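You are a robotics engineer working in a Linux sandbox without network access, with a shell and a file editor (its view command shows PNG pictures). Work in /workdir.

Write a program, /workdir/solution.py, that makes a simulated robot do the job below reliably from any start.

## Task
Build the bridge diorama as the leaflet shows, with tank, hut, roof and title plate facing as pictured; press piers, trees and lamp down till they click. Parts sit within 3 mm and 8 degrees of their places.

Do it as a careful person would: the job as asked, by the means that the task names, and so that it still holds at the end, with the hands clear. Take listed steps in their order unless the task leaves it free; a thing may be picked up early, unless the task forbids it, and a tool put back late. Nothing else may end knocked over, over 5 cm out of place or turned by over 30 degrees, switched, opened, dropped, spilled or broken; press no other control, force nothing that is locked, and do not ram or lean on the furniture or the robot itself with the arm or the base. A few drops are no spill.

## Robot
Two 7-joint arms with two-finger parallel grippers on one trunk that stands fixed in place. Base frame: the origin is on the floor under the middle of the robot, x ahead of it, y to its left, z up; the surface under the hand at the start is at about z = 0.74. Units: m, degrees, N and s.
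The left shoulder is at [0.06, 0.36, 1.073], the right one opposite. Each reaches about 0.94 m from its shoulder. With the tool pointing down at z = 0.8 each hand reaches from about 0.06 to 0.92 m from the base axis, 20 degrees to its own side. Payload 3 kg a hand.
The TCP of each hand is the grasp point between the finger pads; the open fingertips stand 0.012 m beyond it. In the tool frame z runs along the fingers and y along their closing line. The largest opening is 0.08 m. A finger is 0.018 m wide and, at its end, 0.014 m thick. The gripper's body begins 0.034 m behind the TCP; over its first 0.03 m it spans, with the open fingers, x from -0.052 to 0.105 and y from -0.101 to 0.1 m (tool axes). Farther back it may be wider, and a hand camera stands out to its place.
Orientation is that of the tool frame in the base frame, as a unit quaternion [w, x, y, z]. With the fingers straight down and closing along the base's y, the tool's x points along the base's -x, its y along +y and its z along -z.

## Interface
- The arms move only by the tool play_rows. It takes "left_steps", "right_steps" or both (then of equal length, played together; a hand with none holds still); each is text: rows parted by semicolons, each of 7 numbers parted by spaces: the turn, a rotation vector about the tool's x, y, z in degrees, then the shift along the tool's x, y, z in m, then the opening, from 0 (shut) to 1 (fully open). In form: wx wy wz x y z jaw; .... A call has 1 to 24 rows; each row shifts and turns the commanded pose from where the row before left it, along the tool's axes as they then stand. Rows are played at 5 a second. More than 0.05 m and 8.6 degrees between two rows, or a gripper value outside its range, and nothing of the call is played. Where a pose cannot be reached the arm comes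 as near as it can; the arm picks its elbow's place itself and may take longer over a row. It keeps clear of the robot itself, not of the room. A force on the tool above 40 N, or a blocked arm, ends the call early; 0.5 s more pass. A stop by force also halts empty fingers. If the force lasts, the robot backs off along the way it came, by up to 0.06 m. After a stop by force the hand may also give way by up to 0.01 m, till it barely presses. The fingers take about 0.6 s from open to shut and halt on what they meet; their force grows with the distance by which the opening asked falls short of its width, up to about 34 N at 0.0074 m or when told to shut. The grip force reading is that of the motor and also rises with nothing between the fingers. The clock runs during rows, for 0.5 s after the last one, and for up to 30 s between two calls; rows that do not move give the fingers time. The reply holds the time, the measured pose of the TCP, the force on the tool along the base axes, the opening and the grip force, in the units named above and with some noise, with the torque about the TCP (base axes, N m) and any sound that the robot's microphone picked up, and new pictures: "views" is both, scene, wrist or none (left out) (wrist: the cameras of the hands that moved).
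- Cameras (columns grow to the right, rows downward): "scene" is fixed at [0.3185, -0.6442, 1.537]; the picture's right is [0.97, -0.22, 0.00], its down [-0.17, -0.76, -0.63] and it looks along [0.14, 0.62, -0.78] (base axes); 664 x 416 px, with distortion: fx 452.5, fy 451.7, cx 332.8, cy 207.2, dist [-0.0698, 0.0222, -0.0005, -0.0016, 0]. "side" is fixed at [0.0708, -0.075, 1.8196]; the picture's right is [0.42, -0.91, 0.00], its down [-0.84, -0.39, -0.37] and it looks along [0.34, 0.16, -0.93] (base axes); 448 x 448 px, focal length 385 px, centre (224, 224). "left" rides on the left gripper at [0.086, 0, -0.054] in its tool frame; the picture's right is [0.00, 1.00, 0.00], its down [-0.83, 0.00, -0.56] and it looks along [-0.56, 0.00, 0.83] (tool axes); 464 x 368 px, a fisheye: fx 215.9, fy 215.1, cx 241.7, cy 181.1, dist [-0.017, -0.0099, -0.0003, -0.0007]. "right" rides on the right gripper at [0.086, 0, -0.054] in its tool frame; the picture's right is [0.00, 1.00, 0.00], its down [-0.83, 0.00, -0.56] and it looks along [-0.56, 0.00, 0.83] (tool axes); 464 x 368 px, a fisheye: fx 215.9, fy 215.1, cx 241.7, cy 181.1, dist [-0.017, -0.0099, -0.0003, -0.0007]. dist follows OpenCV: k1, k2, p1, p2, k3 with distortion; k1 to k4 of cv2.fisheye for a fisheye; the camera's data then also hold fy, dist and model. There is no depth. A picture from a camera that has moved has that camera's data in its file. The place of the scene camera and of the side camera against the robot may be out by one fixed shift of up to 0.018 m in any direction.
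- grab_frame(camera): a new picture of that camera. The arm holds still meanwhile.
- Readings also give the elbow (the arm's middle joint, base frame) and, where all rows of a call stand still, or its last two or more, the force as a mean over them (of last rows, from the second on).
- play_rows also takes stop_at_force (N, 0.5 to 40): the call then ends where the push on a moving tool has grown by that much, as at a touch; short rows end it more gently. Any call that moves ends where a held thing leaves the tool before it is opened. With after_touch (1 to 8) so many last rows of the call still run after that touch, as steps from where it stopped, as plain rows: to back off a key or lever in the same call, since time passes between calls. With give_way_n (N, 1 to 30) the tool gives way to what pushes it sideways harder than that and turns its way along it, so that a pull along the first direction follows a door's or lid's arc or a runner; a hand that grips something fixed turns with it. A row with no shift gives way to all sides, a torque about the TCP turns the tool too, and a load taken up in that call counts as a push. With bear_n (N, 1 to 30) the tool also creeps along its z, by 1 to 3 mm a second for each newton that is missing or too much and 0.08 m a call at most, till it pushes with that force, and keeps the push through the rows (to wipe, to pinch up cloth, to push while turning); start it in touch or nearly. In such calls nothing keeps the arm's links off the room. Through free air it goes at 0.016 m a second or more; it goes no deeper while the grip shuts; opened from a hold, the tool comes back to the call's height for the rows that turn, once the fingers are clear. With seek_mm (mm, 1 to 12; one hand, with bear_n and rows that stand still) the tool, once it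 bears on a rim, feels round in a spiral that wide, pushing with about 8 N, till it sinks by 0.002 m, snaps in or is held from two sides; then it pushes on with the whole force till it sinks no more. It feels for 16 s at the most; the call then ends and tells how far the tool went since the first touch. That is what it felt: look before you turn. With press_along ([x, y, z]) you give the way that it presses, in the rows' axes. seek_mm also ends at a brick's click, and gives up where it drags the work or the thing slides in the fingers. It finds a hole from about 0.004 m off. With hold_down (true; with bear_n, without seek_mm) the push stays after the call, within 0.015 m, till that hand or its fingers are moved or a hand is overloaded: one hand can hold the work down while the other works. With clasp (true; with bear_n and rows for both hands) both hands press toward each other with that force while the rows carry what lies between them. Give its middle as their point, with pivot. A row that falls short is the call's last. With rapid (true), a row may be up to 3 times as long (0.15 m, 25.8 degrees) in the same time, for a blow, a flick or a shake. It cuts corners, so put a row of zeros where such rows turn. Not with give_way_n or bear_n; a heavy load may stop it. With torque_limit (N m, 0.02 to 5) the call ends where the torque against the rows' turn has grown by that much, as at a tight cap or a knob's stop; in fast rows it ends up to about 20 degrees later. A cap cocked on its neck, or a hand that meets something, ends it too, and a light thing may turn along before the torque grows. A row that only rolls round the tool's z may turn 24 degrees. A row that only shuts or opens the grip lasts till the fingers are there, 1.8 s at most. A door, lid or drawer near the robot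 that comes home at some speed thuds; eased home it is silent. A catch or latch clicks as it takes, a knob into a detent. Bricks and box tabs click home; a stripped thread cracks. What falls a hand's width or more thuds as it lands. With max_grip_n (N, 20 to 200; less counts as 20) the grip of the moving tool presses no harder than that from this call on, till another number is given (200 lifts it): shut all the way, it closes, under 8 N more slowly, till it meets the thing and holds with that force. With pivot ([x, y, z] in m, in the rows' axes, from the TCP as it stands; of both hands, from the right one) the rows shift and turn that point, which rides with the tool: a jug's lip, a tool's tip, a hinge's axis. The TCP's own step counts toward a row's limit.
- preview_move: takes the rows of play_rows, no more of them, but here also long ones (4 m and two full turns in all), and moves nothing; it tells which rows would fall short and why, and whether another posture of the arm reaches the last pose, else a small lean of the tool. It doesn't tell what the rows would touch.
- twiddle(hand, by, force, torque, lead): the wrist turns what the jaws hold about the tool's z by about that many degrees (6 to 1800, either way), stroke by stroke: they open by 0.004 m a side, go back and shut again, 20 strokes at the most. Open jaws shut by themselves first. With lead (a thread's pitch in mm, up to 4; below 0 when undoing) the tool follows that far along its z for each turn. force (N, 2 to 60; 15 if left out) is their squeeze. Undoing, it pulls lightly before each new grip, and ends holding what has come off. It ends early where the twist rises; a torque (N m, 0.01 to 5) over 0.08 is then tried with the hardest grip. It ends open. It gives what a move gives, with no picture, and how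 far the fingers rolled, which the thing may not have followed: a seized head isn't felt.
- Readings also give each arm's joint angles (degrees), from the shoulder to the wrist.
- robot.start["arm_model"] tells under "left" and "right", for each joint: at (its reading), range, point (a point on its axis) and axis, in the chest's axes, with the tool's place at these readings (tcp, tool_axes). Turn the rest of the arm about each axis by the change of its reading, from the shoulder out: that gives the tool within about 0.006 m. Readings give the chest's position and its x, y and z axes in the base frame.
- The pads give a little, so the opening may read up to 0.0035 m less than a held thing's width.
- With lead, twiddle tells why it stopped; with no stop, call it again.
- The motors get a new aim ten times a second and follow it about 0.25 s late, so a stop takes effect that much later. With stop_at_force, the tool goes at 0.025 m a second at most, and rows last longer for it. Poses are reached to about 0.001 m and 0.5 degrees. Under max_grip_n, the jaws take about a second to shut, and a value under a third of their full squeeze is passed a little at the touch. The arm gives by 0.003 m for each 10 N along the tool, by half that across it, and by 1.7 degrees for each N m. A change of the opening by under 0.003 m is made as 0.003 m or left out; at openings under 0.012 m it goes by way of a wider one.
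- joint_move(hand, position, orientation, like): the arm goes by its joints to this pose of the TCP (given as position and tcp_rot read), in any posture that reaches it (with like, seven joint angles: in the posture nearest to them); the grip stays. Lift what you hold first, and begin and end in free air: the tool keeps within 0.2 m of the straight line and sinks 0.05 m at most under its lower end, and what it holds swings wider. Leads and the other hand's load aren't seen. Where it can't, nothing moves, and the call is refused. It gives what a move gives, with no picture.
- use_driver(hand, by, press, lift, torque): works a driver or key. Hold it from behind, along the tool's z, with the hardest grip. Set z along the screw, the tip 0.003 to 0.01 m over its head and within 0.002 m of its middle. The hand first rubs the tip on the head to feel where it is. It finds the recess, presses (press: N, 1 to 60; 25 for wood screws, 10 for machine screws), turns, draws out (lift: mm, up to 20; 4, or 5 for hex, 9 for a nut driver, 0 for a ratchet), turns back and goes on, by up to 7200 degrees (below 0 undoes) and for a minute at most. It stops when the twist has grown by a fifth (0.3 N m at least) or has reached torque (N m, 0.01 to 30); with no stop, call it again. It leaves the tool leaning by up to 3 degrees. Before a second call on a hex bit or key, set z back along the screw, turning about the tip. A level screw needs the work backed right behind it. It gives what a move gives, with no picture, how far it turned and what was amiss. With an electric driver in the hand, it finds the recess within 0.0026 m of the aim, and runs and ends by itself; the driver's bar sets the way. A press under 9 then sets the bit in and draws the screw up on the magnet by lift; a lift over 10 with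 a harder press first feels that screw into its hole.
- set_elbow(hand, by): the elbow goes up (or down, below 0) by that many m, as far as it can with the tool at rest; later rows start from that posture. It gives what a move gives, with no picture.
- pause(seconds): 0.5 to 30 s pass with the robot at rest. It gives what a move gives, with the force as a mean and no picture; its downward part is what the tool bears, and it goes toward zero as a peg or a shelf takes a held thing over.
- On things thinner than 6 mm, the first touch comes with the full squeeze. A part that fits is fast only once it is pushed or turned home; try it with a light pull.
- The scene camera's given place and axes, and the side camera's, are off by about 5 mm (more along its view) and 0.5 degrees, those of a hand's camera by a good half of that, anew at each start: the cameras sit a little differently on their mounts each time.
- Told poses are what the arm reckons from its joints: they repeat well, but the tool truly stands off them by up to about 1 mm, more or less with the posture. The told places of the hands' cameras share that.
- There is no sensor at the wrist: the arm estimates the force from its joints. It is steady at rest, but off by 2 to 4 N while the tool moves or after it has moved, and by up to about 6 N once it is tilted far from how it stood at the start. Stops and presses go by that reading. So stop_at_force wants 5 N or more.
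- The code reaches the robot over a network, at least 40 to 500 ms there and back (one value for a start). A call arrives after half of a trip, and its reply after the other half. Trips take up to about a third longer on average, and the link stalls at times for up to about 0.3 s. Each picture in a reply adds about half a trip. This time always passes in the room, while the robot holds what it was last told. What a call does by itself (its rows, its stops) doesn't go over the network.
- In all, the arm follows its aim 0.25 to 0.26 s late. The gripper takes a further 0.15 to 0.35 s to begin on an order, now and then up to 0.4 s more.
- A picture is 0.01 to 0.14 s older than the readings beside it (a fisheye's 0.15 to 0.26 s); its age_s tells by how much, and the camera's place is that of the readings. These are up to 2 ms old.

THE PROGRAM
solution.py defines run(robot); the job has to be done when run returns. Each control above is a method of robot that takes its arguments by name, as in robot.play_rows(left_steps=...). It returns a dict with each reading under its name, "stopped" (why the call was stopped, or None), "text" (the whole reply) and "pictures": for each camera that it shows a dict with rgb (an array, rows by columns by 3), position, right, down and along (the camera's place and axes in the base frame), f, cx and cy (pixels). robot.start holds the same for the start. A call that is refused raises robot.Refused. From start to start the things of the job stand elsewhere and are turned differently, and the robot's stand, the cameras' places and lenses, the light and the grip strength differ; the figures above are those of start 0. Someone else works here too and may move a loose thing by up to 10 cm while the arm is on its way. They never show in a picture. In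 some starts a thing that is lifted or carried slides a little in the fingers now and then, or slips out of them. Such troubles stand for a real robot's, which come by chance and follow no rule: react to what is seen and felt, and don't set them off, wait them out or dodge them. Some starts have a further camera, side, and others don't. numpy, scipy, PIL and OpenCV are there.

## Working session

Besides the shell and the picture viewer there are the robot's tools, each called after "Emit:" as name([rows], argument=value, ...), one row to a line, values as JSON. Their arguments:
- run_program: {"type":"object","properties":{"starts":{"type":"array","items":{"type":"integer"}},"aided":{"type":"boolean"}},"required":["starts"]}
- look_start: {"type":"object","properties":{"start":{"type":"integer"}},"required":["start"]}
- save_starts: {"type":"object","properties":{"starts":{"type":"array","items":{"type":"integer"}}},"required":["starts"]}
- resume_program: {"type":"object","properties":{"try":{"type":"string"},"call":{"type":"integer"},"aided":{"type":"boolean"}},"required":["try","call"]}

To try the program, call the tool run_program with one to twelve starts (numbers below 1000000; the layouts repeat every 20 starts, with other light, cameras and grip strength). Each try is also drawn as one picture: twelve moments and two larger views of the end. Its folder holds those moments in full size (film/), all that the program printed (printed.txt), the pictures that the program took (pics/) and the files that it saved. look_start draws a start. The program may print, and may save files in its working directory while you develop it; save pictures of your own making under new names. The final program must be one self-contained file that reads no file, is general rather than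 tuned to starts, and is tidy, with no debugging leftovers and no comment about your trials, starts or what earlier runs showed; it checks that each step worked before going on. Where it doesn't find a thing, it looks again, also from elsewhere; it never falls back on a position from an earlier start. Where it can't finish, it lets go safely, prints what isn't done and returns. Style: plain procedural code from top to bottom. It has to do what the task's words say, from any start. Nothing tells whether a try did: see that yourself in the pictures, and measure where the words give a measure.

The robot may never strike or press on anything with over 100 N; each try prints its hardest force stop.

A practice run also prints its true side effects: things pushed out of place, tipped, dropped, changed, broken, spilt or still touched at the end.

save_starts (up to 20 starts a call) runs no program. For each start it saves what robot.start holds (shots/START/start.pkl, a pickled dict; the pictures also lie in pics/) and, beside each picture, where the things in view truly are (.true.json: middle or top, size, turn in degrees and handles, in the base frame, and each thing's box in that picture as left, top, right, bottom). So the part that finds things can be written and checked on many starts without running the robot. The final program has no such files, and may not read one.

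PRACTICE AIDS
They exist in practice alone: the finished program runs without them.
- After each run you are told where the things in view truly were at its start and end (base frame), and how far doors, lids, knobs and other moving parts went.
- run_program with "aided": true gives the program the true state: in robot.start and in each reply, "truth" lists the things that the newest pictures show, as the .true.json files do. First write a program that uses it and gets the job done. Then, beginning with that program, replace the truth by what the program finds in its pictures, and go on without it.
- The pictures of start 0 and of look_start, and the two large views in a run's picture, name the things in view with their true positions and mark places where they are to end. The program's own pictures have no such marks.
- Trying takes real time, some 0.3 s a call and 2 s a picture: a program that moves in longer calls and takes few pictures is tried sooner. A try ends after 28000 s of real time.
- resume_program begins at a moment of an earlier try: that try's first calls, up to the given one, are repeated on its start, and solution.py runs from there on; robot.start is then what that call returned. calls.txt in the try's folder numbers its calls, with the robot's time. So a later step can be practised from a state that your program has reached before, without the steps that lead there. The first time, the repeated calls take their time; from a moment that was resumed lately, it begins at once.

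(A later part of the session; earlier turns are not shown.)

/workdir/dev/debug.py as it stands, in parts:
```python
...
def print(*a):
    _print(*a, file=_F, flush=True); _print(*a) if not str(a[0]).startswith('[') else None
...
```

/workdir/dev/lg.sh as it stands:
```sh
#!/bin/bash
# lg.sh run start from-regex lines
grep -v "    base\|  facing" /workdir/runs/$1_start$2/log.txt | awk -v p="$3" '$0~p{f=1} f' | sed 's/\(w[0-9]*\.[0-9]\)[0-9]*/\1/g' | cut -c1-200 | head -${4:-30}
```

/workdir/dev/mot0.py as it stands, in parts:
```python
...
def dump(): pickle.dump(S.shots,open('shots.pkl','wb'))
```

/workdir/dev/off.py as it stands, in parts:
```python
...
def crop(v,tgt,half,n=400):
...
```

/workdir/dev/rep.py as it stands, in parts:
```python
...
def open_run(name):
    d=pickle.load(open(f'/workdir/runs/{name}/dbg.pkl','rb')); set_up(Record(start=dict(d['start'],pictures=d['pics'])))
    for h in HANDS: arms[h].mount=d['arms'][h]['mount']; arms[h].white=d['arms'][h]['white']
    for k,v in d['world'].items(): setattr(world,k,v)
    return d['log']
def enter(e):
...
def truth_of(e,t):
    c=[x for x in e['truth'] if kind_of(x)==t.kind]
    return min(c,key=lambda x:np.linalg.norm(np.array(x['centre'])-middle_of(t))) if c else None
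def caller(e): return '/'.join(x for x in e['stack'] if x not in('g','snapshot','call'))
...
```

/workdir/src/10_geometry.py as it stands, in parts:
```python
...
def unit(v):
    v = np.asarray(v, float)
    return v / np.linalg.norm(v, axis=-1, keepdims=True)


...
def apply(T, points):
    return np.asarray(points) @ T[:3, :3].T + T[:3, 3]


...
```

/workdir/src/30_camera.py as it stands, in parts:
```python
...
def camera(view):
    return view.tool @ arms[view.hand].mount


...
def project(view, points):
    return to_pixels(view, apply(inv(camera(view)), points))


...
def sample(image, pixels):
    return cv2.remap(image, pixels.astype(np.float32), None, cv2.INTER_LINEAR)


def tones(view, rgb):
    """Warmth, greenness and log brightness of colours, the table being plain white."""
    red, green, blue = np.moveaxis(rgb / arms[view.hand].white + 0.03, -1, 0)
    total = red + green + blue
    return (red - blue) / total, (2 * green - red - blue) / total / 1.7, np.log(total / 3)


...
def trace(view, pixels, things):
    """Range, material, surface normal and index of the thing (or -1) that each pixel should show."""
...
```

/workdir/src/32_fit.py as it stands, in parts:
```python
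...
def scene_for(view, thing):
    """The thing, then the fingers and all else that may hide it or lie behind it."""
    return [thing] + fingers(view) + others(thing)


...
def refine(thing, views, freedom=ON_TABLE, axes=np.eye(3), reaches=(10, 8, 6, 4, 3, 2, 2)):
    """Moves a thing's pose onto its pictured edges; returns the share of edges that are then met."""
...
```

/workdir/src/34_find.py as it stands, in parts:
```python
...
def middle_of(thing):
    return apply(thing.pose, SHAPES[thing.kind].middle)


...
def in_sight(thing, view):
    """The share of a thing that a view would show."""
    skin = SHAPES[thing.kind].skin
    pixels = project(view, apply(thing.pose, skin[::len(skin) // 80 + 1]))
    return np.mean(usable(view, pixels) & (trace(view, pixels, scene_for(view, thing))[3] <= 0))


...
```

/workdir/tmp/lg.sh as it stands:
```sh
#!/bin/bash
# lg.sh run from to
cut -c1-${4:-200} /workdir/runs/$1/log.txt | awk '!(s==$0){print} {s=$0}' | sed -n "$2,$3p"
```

```bash
cd /workdir && cat > tmp/t67.py <<'E'
exec(open('/workdir/dev/rep.py').read())
ims=[]
for run,pics in (('018_start33',(100,102,103,104,105,119,120,144)),('018_start32',(86,87,88,89)),('018_start39',(303,304,305,306)),('018_start28',(99,100,101,102)),('018_start36',(110,111,112,113))):
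    L=open_run(run)
    for i in pics:
        v=enter(L[i]); t=[t for t in world.things if t.kind=='plate'][0]; x=truth_of(L[i],t)
        if x is None: ims.append(np.zeros((300,300,3),np.uint8)); continue
        ims.append(crop(v,x['centre'],0.05,300)[0]); print(run,i,caller(L[i])[-20:],x['tilt'],x['centre'],x['foot_top_z'])
cv2.imwrite('tmp/a.png',np.vstack([np.hstack(ims[i:i+6]) for i in range(0,24,6)]))
E
python3 tmp/t67.py
```

```text
018_start33 100 ll_seat/advance/pick 0 [0.393, -0.168, 0.749] [0.74, 0.759]
018_start33 102 nd/look_at/look_from 90 [0.389, 0.237, 0.766] [0.759, 0.773]
018_start33 103 nd/look_at/look_from 90 [0.389, 0.237, 0.766] [0.759, 0.773]
018_start33 104 nd/look_at/look_from 90 [0.389, 0.237, 0.766] [0.759, 0.773]
018_start33 105 nd/look_at/look_from 90 [0.389, 0.237, 0.766] [0.759, 0.773]
018_start33 119 ll_seat/advance/pick 90 [0.563, -0.069, 0.747] [0.74, 0.754]
018_start33 120 ll_seat/advance/pick 90 [0.563, -0.069, 0.747] [0.74, 0.754]
018_start33 144 ll_seat/advance/pick 90 [0.554, 0.026, 0.747] [0.74, 0.754]
018_start32 86 nd/look_at/look_from 90 [0.615, 0.08, 0.757] [0.74, 0.774]
018_start32 87 nd/look_at/look_from 90 [0.615, 0.08, 0.757] [0.74, 0.774]
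018_start32 88 nd/look_at/look_from 90 [0.615, 0.08, 0.757] [0.74, 0.774]
018_start32 89 nd/look_at/look_from 90 [0.615, 0.08, 0.757] [0.74, 0.774]
018_start39 303 nd/look_at/look_from 90 [0.503, 0.108, 0.747] [0.74, 0.754]
018_start39 304 nd/look_at/look_from 90 [0.503, 0.108, 0.747] [0.74, 0.754]
018_start39 305 nd/look_at/look_from 90 [0.503, 0.108, 0.747] [0.74, 0.754]
018_start39 306 nd/look_at/look_from 90 [0.503, 0.108, 0.747] [0.74, 0.754]
018_start28 99 nd/look_at/look_from 180 [0.411, 0.013, 0.75] [0.74, 0.759]
018_start28 100 nd/look_at/look_from 180 [0.411, 0.013, 0.75] [0.74, 0.759]
018_start28 101 nd/look_at/look_from 180 [0.411, 0.013, 0.75] [0.74, 0.759]
018_start28 102 nd/look_at/look_from 180 [0.411, 0.013, 0.75] [0.74, 0.759]
018_start36 110 nd/look_at/look_from 111 [0.296, 0.031, 0.753] [0.735, 0.771]
018_start36 111 nd/look_at/look_from 111 [0.296, 0.031, 0.753] [0.735, 0.771]
018_start36 112 nd/look_at/look_from 111 [0.296, 0.031, 0.753] [0.735, 0.771]
018_start36 113 nd/look_at/look_from 111 [0.296, 0.031, 0.753] [0.735, 0.771]
```

View /workdir/tmp/a.png

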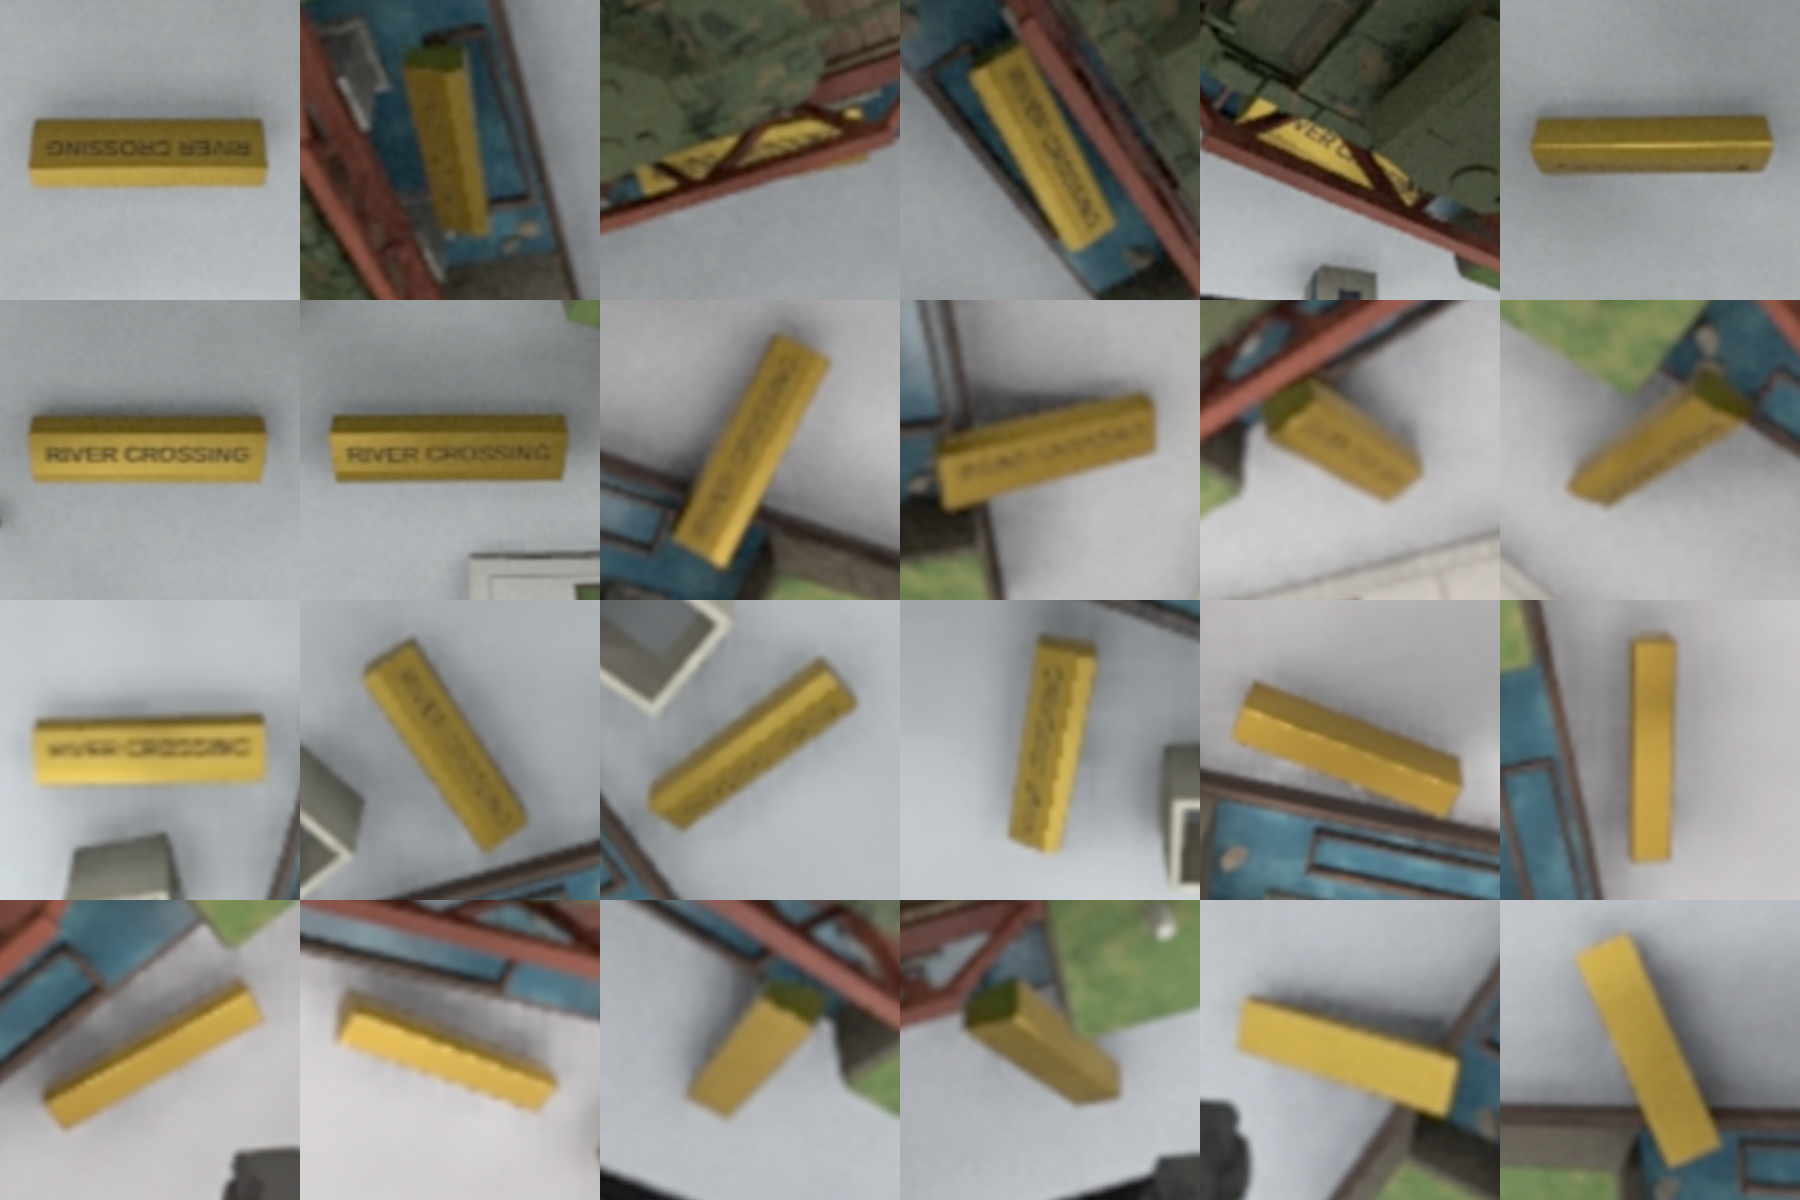

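```bash
cd /workdir && cat > tmp/t68.py <<'E'
exec(open('/workdir/dev/rep.py').read())
ims=[];ends=[]
for f in sorted(glob.glob('runs/017*/dbg.pkl')):
    L=open_run(f.split('/')[1])
    for i,e in enumerate(L):
        ts=[t for t in e['things'] if t['kind']=='plate']
        if not ts or ts[0]['hand'] or ts[0]['lost']: continue
        v=enter(e); t=[t for t in world.things if t.kind=='plate'][0]; x=truth_of(e,t)
        if x is None or x['tilt']>1 or np.linalg.norm(middle_of(t)-x['centre'])>.002: continue
        eye=apply(inv(t.pose),camera(v)[:3,3]); d=np.linalg.norm(eye)
        if d>.27 or in_sight(t,v)<.9: continue
        n=unit([0,-12.7,5])
        if unit(eye)@n>.6 and d<.2 and len(ims)<24:
            refine(t,[v],reaches=(3,2,2))
            s,X=np.mgrid[1.5:-.5:-.02,-42:42:.2]
            P=np.stack([X,-7+5*s,6+12.7*s],-1)*MM
            im=sample(v.rgb,project(v,apply(t.pose,P)))[...,::-1].clip(0,255); im=(im*200/im.max()).astype(np.uint8); im[[25,75],::4]=(255,0,255); ims.append(im)
        if abs(unit(eye)[0])>.55:
            P=np.array([[(38*np.sign(eye[0]),y,z) for y in (-1,1,3) for z in (6,9,12)]])*MM
            px=project(v,apply(t.pose,P))
            if (trace(v,px[0],scene_for(v,t))[3]==0).all(): ends.append(np.median(np.array(tones(v,sample(v.rgb,px)))[:,0],1))
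ends=np.array(ends); print(len(ends),np.percentile(ends,[5,25,50,75,95],axis=0).round(3).tolist())
ims=ims[:len(ims)//3*3]
cv2.imwrite('tmp/a.png',np.vstack([np.hstack(ims[i:i+3]) for i in range(0,len(ims),3)]))
E
python3 tmp/t68.py
```

```text
17 [[0.25, 0.067, -1.847], [0.3, 0.076, -1.731], [0.331, 0.078, -0.894], [0.342, 0.093, -0.769], [0.354, 0.108, -0.725]]
```

View /workdir/tmp/a.png

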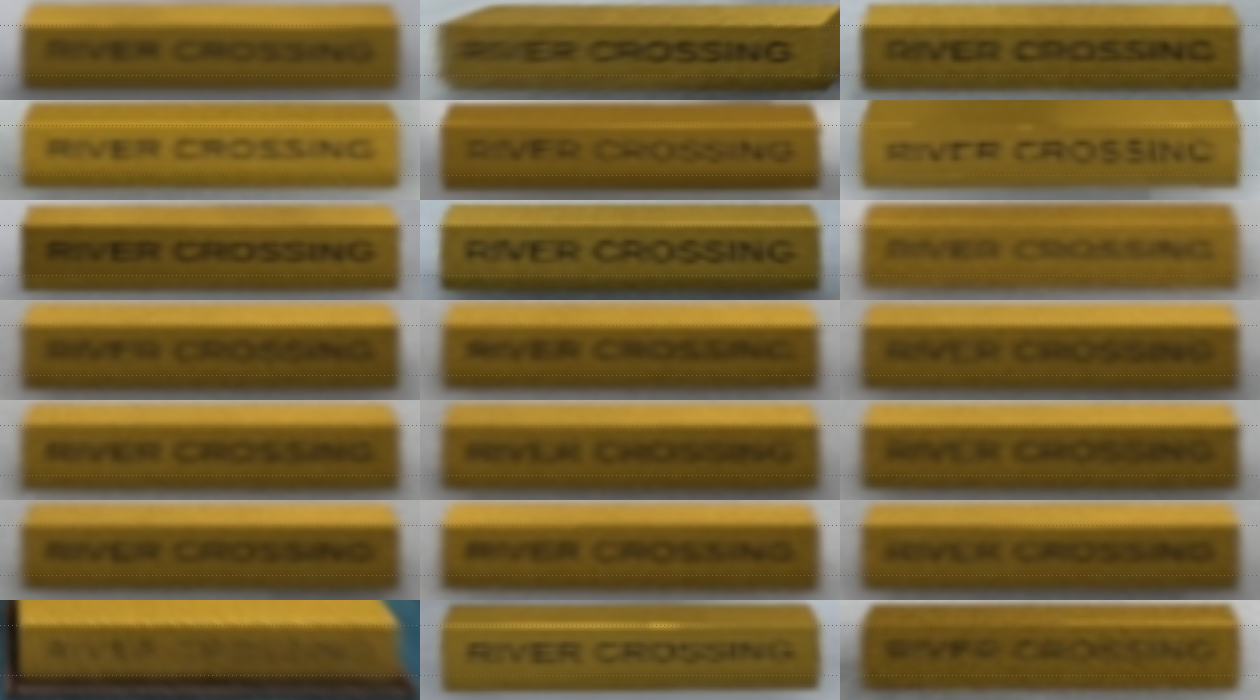

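```bash
cd /workdir && grep -n "FAILED\|Setback\|DROPPED" runs/018_start30/log.txt | cut -c1-90 | uniq -c -f1 | tail -42; dev/lg.sh 018 30 "PLAN tree" 900 | grep -v "shut" | head -60
```

```text
      1 8:Setback: the pier has slipped out of the fingers.
      1 32:[142 268s p31] DROPPED pier
      1 33:Setback: the pier was let fall.
      1 51:[190 350s p38] DROPPED deck
      1 52:Setback: the deck was let fall.
      1 81:[262 484s p49] DROPPED tank
      1 82:Setback: the tank was let fall.
      9 154:Setback: the tank does not go into its place.
      1 736:[1433 1904s p270] FAILED tank
      1 743:[1453 1935s p272] DROPPED truss
      1 744:Setback: the truss was let fall.
      9 747:Setback: no hand can bring the truss to its place.
      1 772:[1569 2310s p308] FAILED truss
      1 778:[1581 2361s p309] DROPPED truss
      1 779:Setback: the truss was let fall.
      1 798:[1633 2454s p318] DROPPED plate
      1 799:Setback: the plate was let fall.
      1 814:Setback: the plate has slipped out of the fingers.
      1 856:[1776 2698s p344] DROPPED hut
      1 857:Setback: the hut was let fall.
      1 938:Setback: the hut does not go into its place.
      1 977:[2033 3097s p389] DROPPED roof
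      1 978:Setback: the roof was let fall.
      1 1002:[2101 3218s p400] DROPPED lamp
      1 1003:Setback: the lamp was let fall.
      1 1026:[2172 3349s p410] DROPPED tree
      1 1027:Setback: the tree was let fall.
      1 1064:[2295 3568s p429] DROPPED tree
      1 1065:Setback: the tree was let fall.
      8 1146:Setback: the tree does not go into its place.
      1 1684:[3430 4960s p650] FAILED tree
[2160 3319s p409] PLAN tree cpu 8.9: lay l 0.4 w27.9 tilt22 at [ 501.2 -190.7] gcost 0.2 > l 0.6 w27.9 tilt22 at [ 404.7 -230. ]
[2165 3334s p410]   spot tree True cpu 1.1 est-true [-0.8 -0.3  1.1]  tilt 88.0/90
[2169 3342s p410]   pick True gap 25.7
[2171 3346s p410]    play_rows stopped: None heard: thud, thud
[2172 3349s p410] DROPPED tree
Setback: the tree was let fall.
[2189 3367s p414]   examined tree True cpu 6 at [ 471.1 -205.3] est-true [-0.6 -0.9  0.1]  tilt 88.0/90
[2189 3367s p414] PLAN tree cpu 8.8: aside r 0.9 w42.2 tilt26 at [541.6 -64.9] gcost 5.2 > r 0.0 w42.2 tilt11 at [ 454.4 -191.8]
[2194 3391s p415]   spot tree True cpu 0.3 est-true [ 0.3 -0.6  0.1]  tilt 88.0/90
[2198 3398s p415]   pick True gap 25.1
[2202 3403s p416]   load gap 25.1 slid [ 2.9 -3.8 -2.1] est-true [ 4.2  1.1 -1.7]  tilt 90.0/97
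[2219 3425s p420]   examined tree True cpu 5 at [ 444.2 -230. ] est-true [ 0.6 -0.5  0.1]  tilt 88.0/90
[2219 3425s p420] PLAN tree cpu 3.6: lay l 1.5 w26 tilt38 at [ 473.1 -207.7] gcost 0.0 > l 0.5 w26 tilt50 at [549.2 370. ]
[2224 3442s p421]   spot tree True cpu 0.2 est-true [-0.4 -0.3  0.1]  tilt 88.0/90
[2228 3448s p421]   pick True gap 25.4
[2232 3455s p422]   load gap 25.4 slid [-0.2 -0.3  0.2] est-true [1.7 2.1 0.4]  tilt 0.4/1
[2237 3462s p422] PLAN tree cpu 2.4: insert l 0.0 w26 tilt15 at [549.2 370. ] gcost 0.3 > l 0.1 w26 tilt15 at [354.2 156.7]
[2242 3472s p423]   spot tree True cpu 0.8 est-true [-0.3 -0.6  0.5]  tilt 0.0/0
[2246 3479s p423]   pick True gap 25.7
[2249 3485s p424]   load gap 25.7 slid [0.  0.2 0.4] est-true [ 0.3 -0.6  0.1]  tilt 0.2/0
[2252 3489s p425]   load gap 25.7 slid [0.1 0.2 0.5] est-true [ 0.2 -0.7  0.5]  tilt 0.2/0
[2254 3493s p425]     TAP tree height 1.6 F [-0.3  2.2 -0.5] TRUE off base-axes [ 1.  -0.9  1.5] tap-axes [0.3 1.3] yaw -38.0 tilt 0
[2257 3497s p425]     press True F 17.7 (unloaded 0.1)
[2260 3501s p425] PLAN tree cpu 4.1: lay r 0.6 w26 tilt28 at [ 643.9 -228.8] gcost 0.0 > r 0.2 w26 tilt60 at [ 444.2 -230. ]
[2265 3512s p426]   spot tree True cpu 0.8 est-true [-1.3 -0.5  1.1]  tilt 88.0/90
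[2269 3520s p426]   pick True gap 25.7
[2273 3525s p427]   load gap 25.7 slid [-1.   0.1  1.8] est-true [-0.4 -1.   3.3]  tilt 0.5/2
[2278 3532s p427] PLAN tree cpu 3.9: insert r 0.1 w26 tilt0 at [ 444.2 -230. ] gcost 0.0 > r 0.3 w26 tilt0 at [465.8 175.4]
[2283 3542s p428]   spot tree True cpu 1.1 est-true [-0.1 -0.4  0.5]  tilt 0.0/0
[2283 3542s p428]   pick False gap 43.9
[2283 3542s p428] PLAN tree cpu 3.9: insert r 0.1 w26 tilt0 at [ 445.9 -230.4] gcost 0.0 > r 0.3 w26 tilt0 at [465.8 175.4]
[2287 3552s p429]   spot tree True cpu 1.0 est-true [0.  0.1 0.5]  tilt 0.0/0
[2291 3559s p429]   pick True gap 25.7
[2294 3565s p429]    play_rows stopped: None heard: thud
[2295 3568s p429] DROPPED tree
Setback: the tree was let fall.
[2313 3592s p433]   examined tree True cpu 7 at [497.7  78.4] est-true [ 0.6 -1.   0.1]  tilt 88.0/90
[2313 3592s p433] PLAN tree cpu 4.8: lay l 0.3 w27.9 tilt0 at [539.2  38. ] gcost 0.1 > l 0.0 w27.9 tilt0 at [509.7 370. ]
[2317 3607s p434]   spot tree True cpu 0.4 est-true [-0.2 -0.9  0.1]  tilt 88.0/90
[2321 3614s p434]   pick True gap 25.4
[2325 3617s p435]   load gap 25.4 slid [-0.5  0.   1. ] est-true [-0.5 -0.6  1.1]  tilt 89.2/90
[2330 3624s p435] PLAN tree cpu 3.1: lay l 0.0 w26 tilt28 at [509.7 370. ] gcost 0.0 > l 0.9 w26 tilt60 at [549.2 490. ]
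[2335 3636s p436]   spot tree True cpu 0.9 est-true [1.5 0.  1.1]  tilt 88.0/90
[2339 3643s p436]   pick True gap 25.4
[2342 3649s p437]   load gap 25.4 slid [0.  0.8 0.7] est-true [ 0.1 -1.   2.2]  tilt 0.8/2
[2347 3657s p437] PLAN tree cpu 2.2: insert l 0.0 w26 tilt0 at [549.2 490. ] gcost 0.0 > l 0.0 w26 tilt0 at [465.8 175.4]
[2352 3664s p438]   spot tree True cpu 1.0 est-true [ 0.3 -0.5  0.5]  tilt 0.0/0
[2356 3672s p438]   pick True gap 25.7
[2359 3676s p439]   load gap 25.7 slid [-0.1  0.1 -0. ] est-true [-0.4 -0.7 -0.1]  tilt 0.1/0
[2362 3680s p440]   load gap 25.7 slid [-0.1  0.1  0.2] est-true [-0.3  0.2  0.2]  tilt 0.1/0
[2364 3684s p440]     TAP tree height 8.4 F [0.8 0.7 1.2] TRUE off base-axes [-0.  -1.1  8.5] tap-axes [0.5 -1.0] yaw -21.0 tilt 0
[2367 3685s p441]   load gap 25.7 slid [-0.1  0.1  0.1] est-true [-0.2 -0.6  0.7]  tilt 0.1/0
[2369 3689s p441]     TAP tree height 8.3 F [-0.1  0.9  1. ] TRUE off base-axes [-1.  -0.1  8.5] tap-axes [-0.8 -0.6] yaw -21.0 tilt 0
[2372 3690s p442]   load gap 25.7 slid [-0.   0.1  0.2] est-true [-0.5 -0.8 -0.1]  tilt 0.4/1
[2374 3694s p442]     TAP tree height 8.4 F [1.3 1.9 0.1] TRUE off base-axes [ 1.  -2.1  7.5] tap-axes [1.9 -1.3] yaw -21.0 tilt 0
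[2377 3696s p443]   load gap 25.7 slid [-0.1  0.1  0.1] est-true [-0.1 -0.5 -0.1]  tilt 0.5/0
[2379 3699s p443]     TAP tree height 6.3 F [1.5 1.5 0.6] TRUE off base-axes [-0.  -1.1  5.5] tap-axes [0.5 -1.0] yaw -21.0 tilt 0
[2382 3701s p444]   load gap 25.7 slid [-0.1  0.1  0.2] est-true [ 0.2 -0.5  0.4]  tilt 0.0/0
[2384 3704s p444]     TAP tree height 8.5 F [ 1.1  1.5 -0.6] TRUE off base-axes [ 1.  -1.1  7.5] tap-axes [1.4 -0.5] yaw -21.0 tilt 0
[2387 3706s p445]   load gap 25.7 slid [-0.1  0.1  0.1] est-true [0.1 0.2 0. ]  tilt 0.5/1
```

```bash
cd /workdir && cat > tmp/t69.py <<'E'
exec(open('/workdir/dev/rep.py').read())
from PIL import Image,ImageDraw
X=np.arange(-75,75.01,.25); prof={'plate':[],'deck':[]}
band={'plate':np.linspace((-5.6,9.6),(-3.4,15.1),7),'deck':np.linspace((-18,8),(18,8),19)}
for f in sorted(glob.glob('runs/01[67]*/dbg.pkl')):
    L=open_run(f.split('/')[1])
    for i,e in enumerate(L):
      if 'pick' not in e['stack']: continue
      for kind in prof:
        ts=[t for t in e['things'] if t['kind']==kind]
        if not ts or ts[0]['hand'] or ts[0]['lost'] or ts[0]['seat'] is not None: continue
        v=enter(e); t=[t for t in world.things if t.kind==kind][0]; x=truth_of(e,t)
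        if x is None or x['tilt']>1 or np.linalg.norm(middle_of(t)-x['centre'])>.003: continue
        eye=apply(inv(t.pose),camera(v)[:3,3]); d=np.linalg.norm(eye)
        if d>.2 or in_sight(t,v)<.9 or (kind=='plate' and unit(eye)@unit([0,-12.7,5])<.6): continue
        refine(t,[v])
        P=np.array([[(a,*b) for a in X] for b in band[kind]])*MM
        p=np.log(sample(v.rgb,project(v,apply(t.pose,P))).sum(2)+5).mean(0)
        prof[kind].append(p-ndimage.gaussian_filter1d(p,10))
im=Image.new('RGB',(1800,900),'white'); d=ImageDraw.Draw(im)
for j,k in enumerate(prof):
    A=np.array(prof[k]); print(k,len(A)); 
    for p in A: d.line([(3*i,220+450*j-900*np.clip(y,-.24,.24)) for i,y in enumerate(p)],fill=(200,200,200))
    m=np.median(A,0); d.line([(3*i,220+450*j-900*np.clip(y,-.24,.24)) for i,y in enumerate(m)],fill='red',width=2)
    lo=[i for i in range(1,len(m)-1) if m[i]<m[i-1] and m[i]<=m[i+1] and m[i]<-.005]; print([(float(X[i]),round(float(m[i]),3)) for i in lo])
im.save('tmp/a.png'); pickle.dump((X,prof),open('tmp/prof.pkl','wb'))
E
python3 tmp/t69.py
```

```text
plate 42
[(-36.25, -0.153), (-31.75, -0.082), (-29.25, -0.037), (-18.75, -0.095), (-13.75, -0.047), (-11.5, -0.06), (-6.25, -0.06), (-1.0, -0.043), (1.75, -0.026), (5.0, -0.007), (8.0, -0.023), (11.5, -0.04), (16.5, -0.032), (17.0, -0.035), (20.5, -0.008), (22.75, -0.041), (25.75, -0.032), (28.5, -0.024), (31.25, -0.064), (36.25, -0.175)]
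deck 25
[(-68.75, -0.102), (-63.0, -0.102), (-57.0, -0.099), (-51.25, -0.089), (-45.0, -0.096), (-39.0, -0.04), (-33.0, -0.039), (-27.25, -0.042), (-21.25, -0.031), (-15.5, -0.034), (-9.0, -0.067), (-2.75, -0.054), (2.25, -0.025), (3.0, -0.044), (8.25, -0.023), (9.0, -0.048), (14.25, -0.022), (15.0, -0.04), (21.0, -0.032), (26.75, -0.038), (32.75, -0.038), (38.75, -0.042), (44.75, -0.042), (50.75, -0.01), (56.75, -0.021), (63.0, -0.047), (69.0, -0.059), (69.75, -0.038), (70.75, -0.05), (71.75, -0.052)]
```

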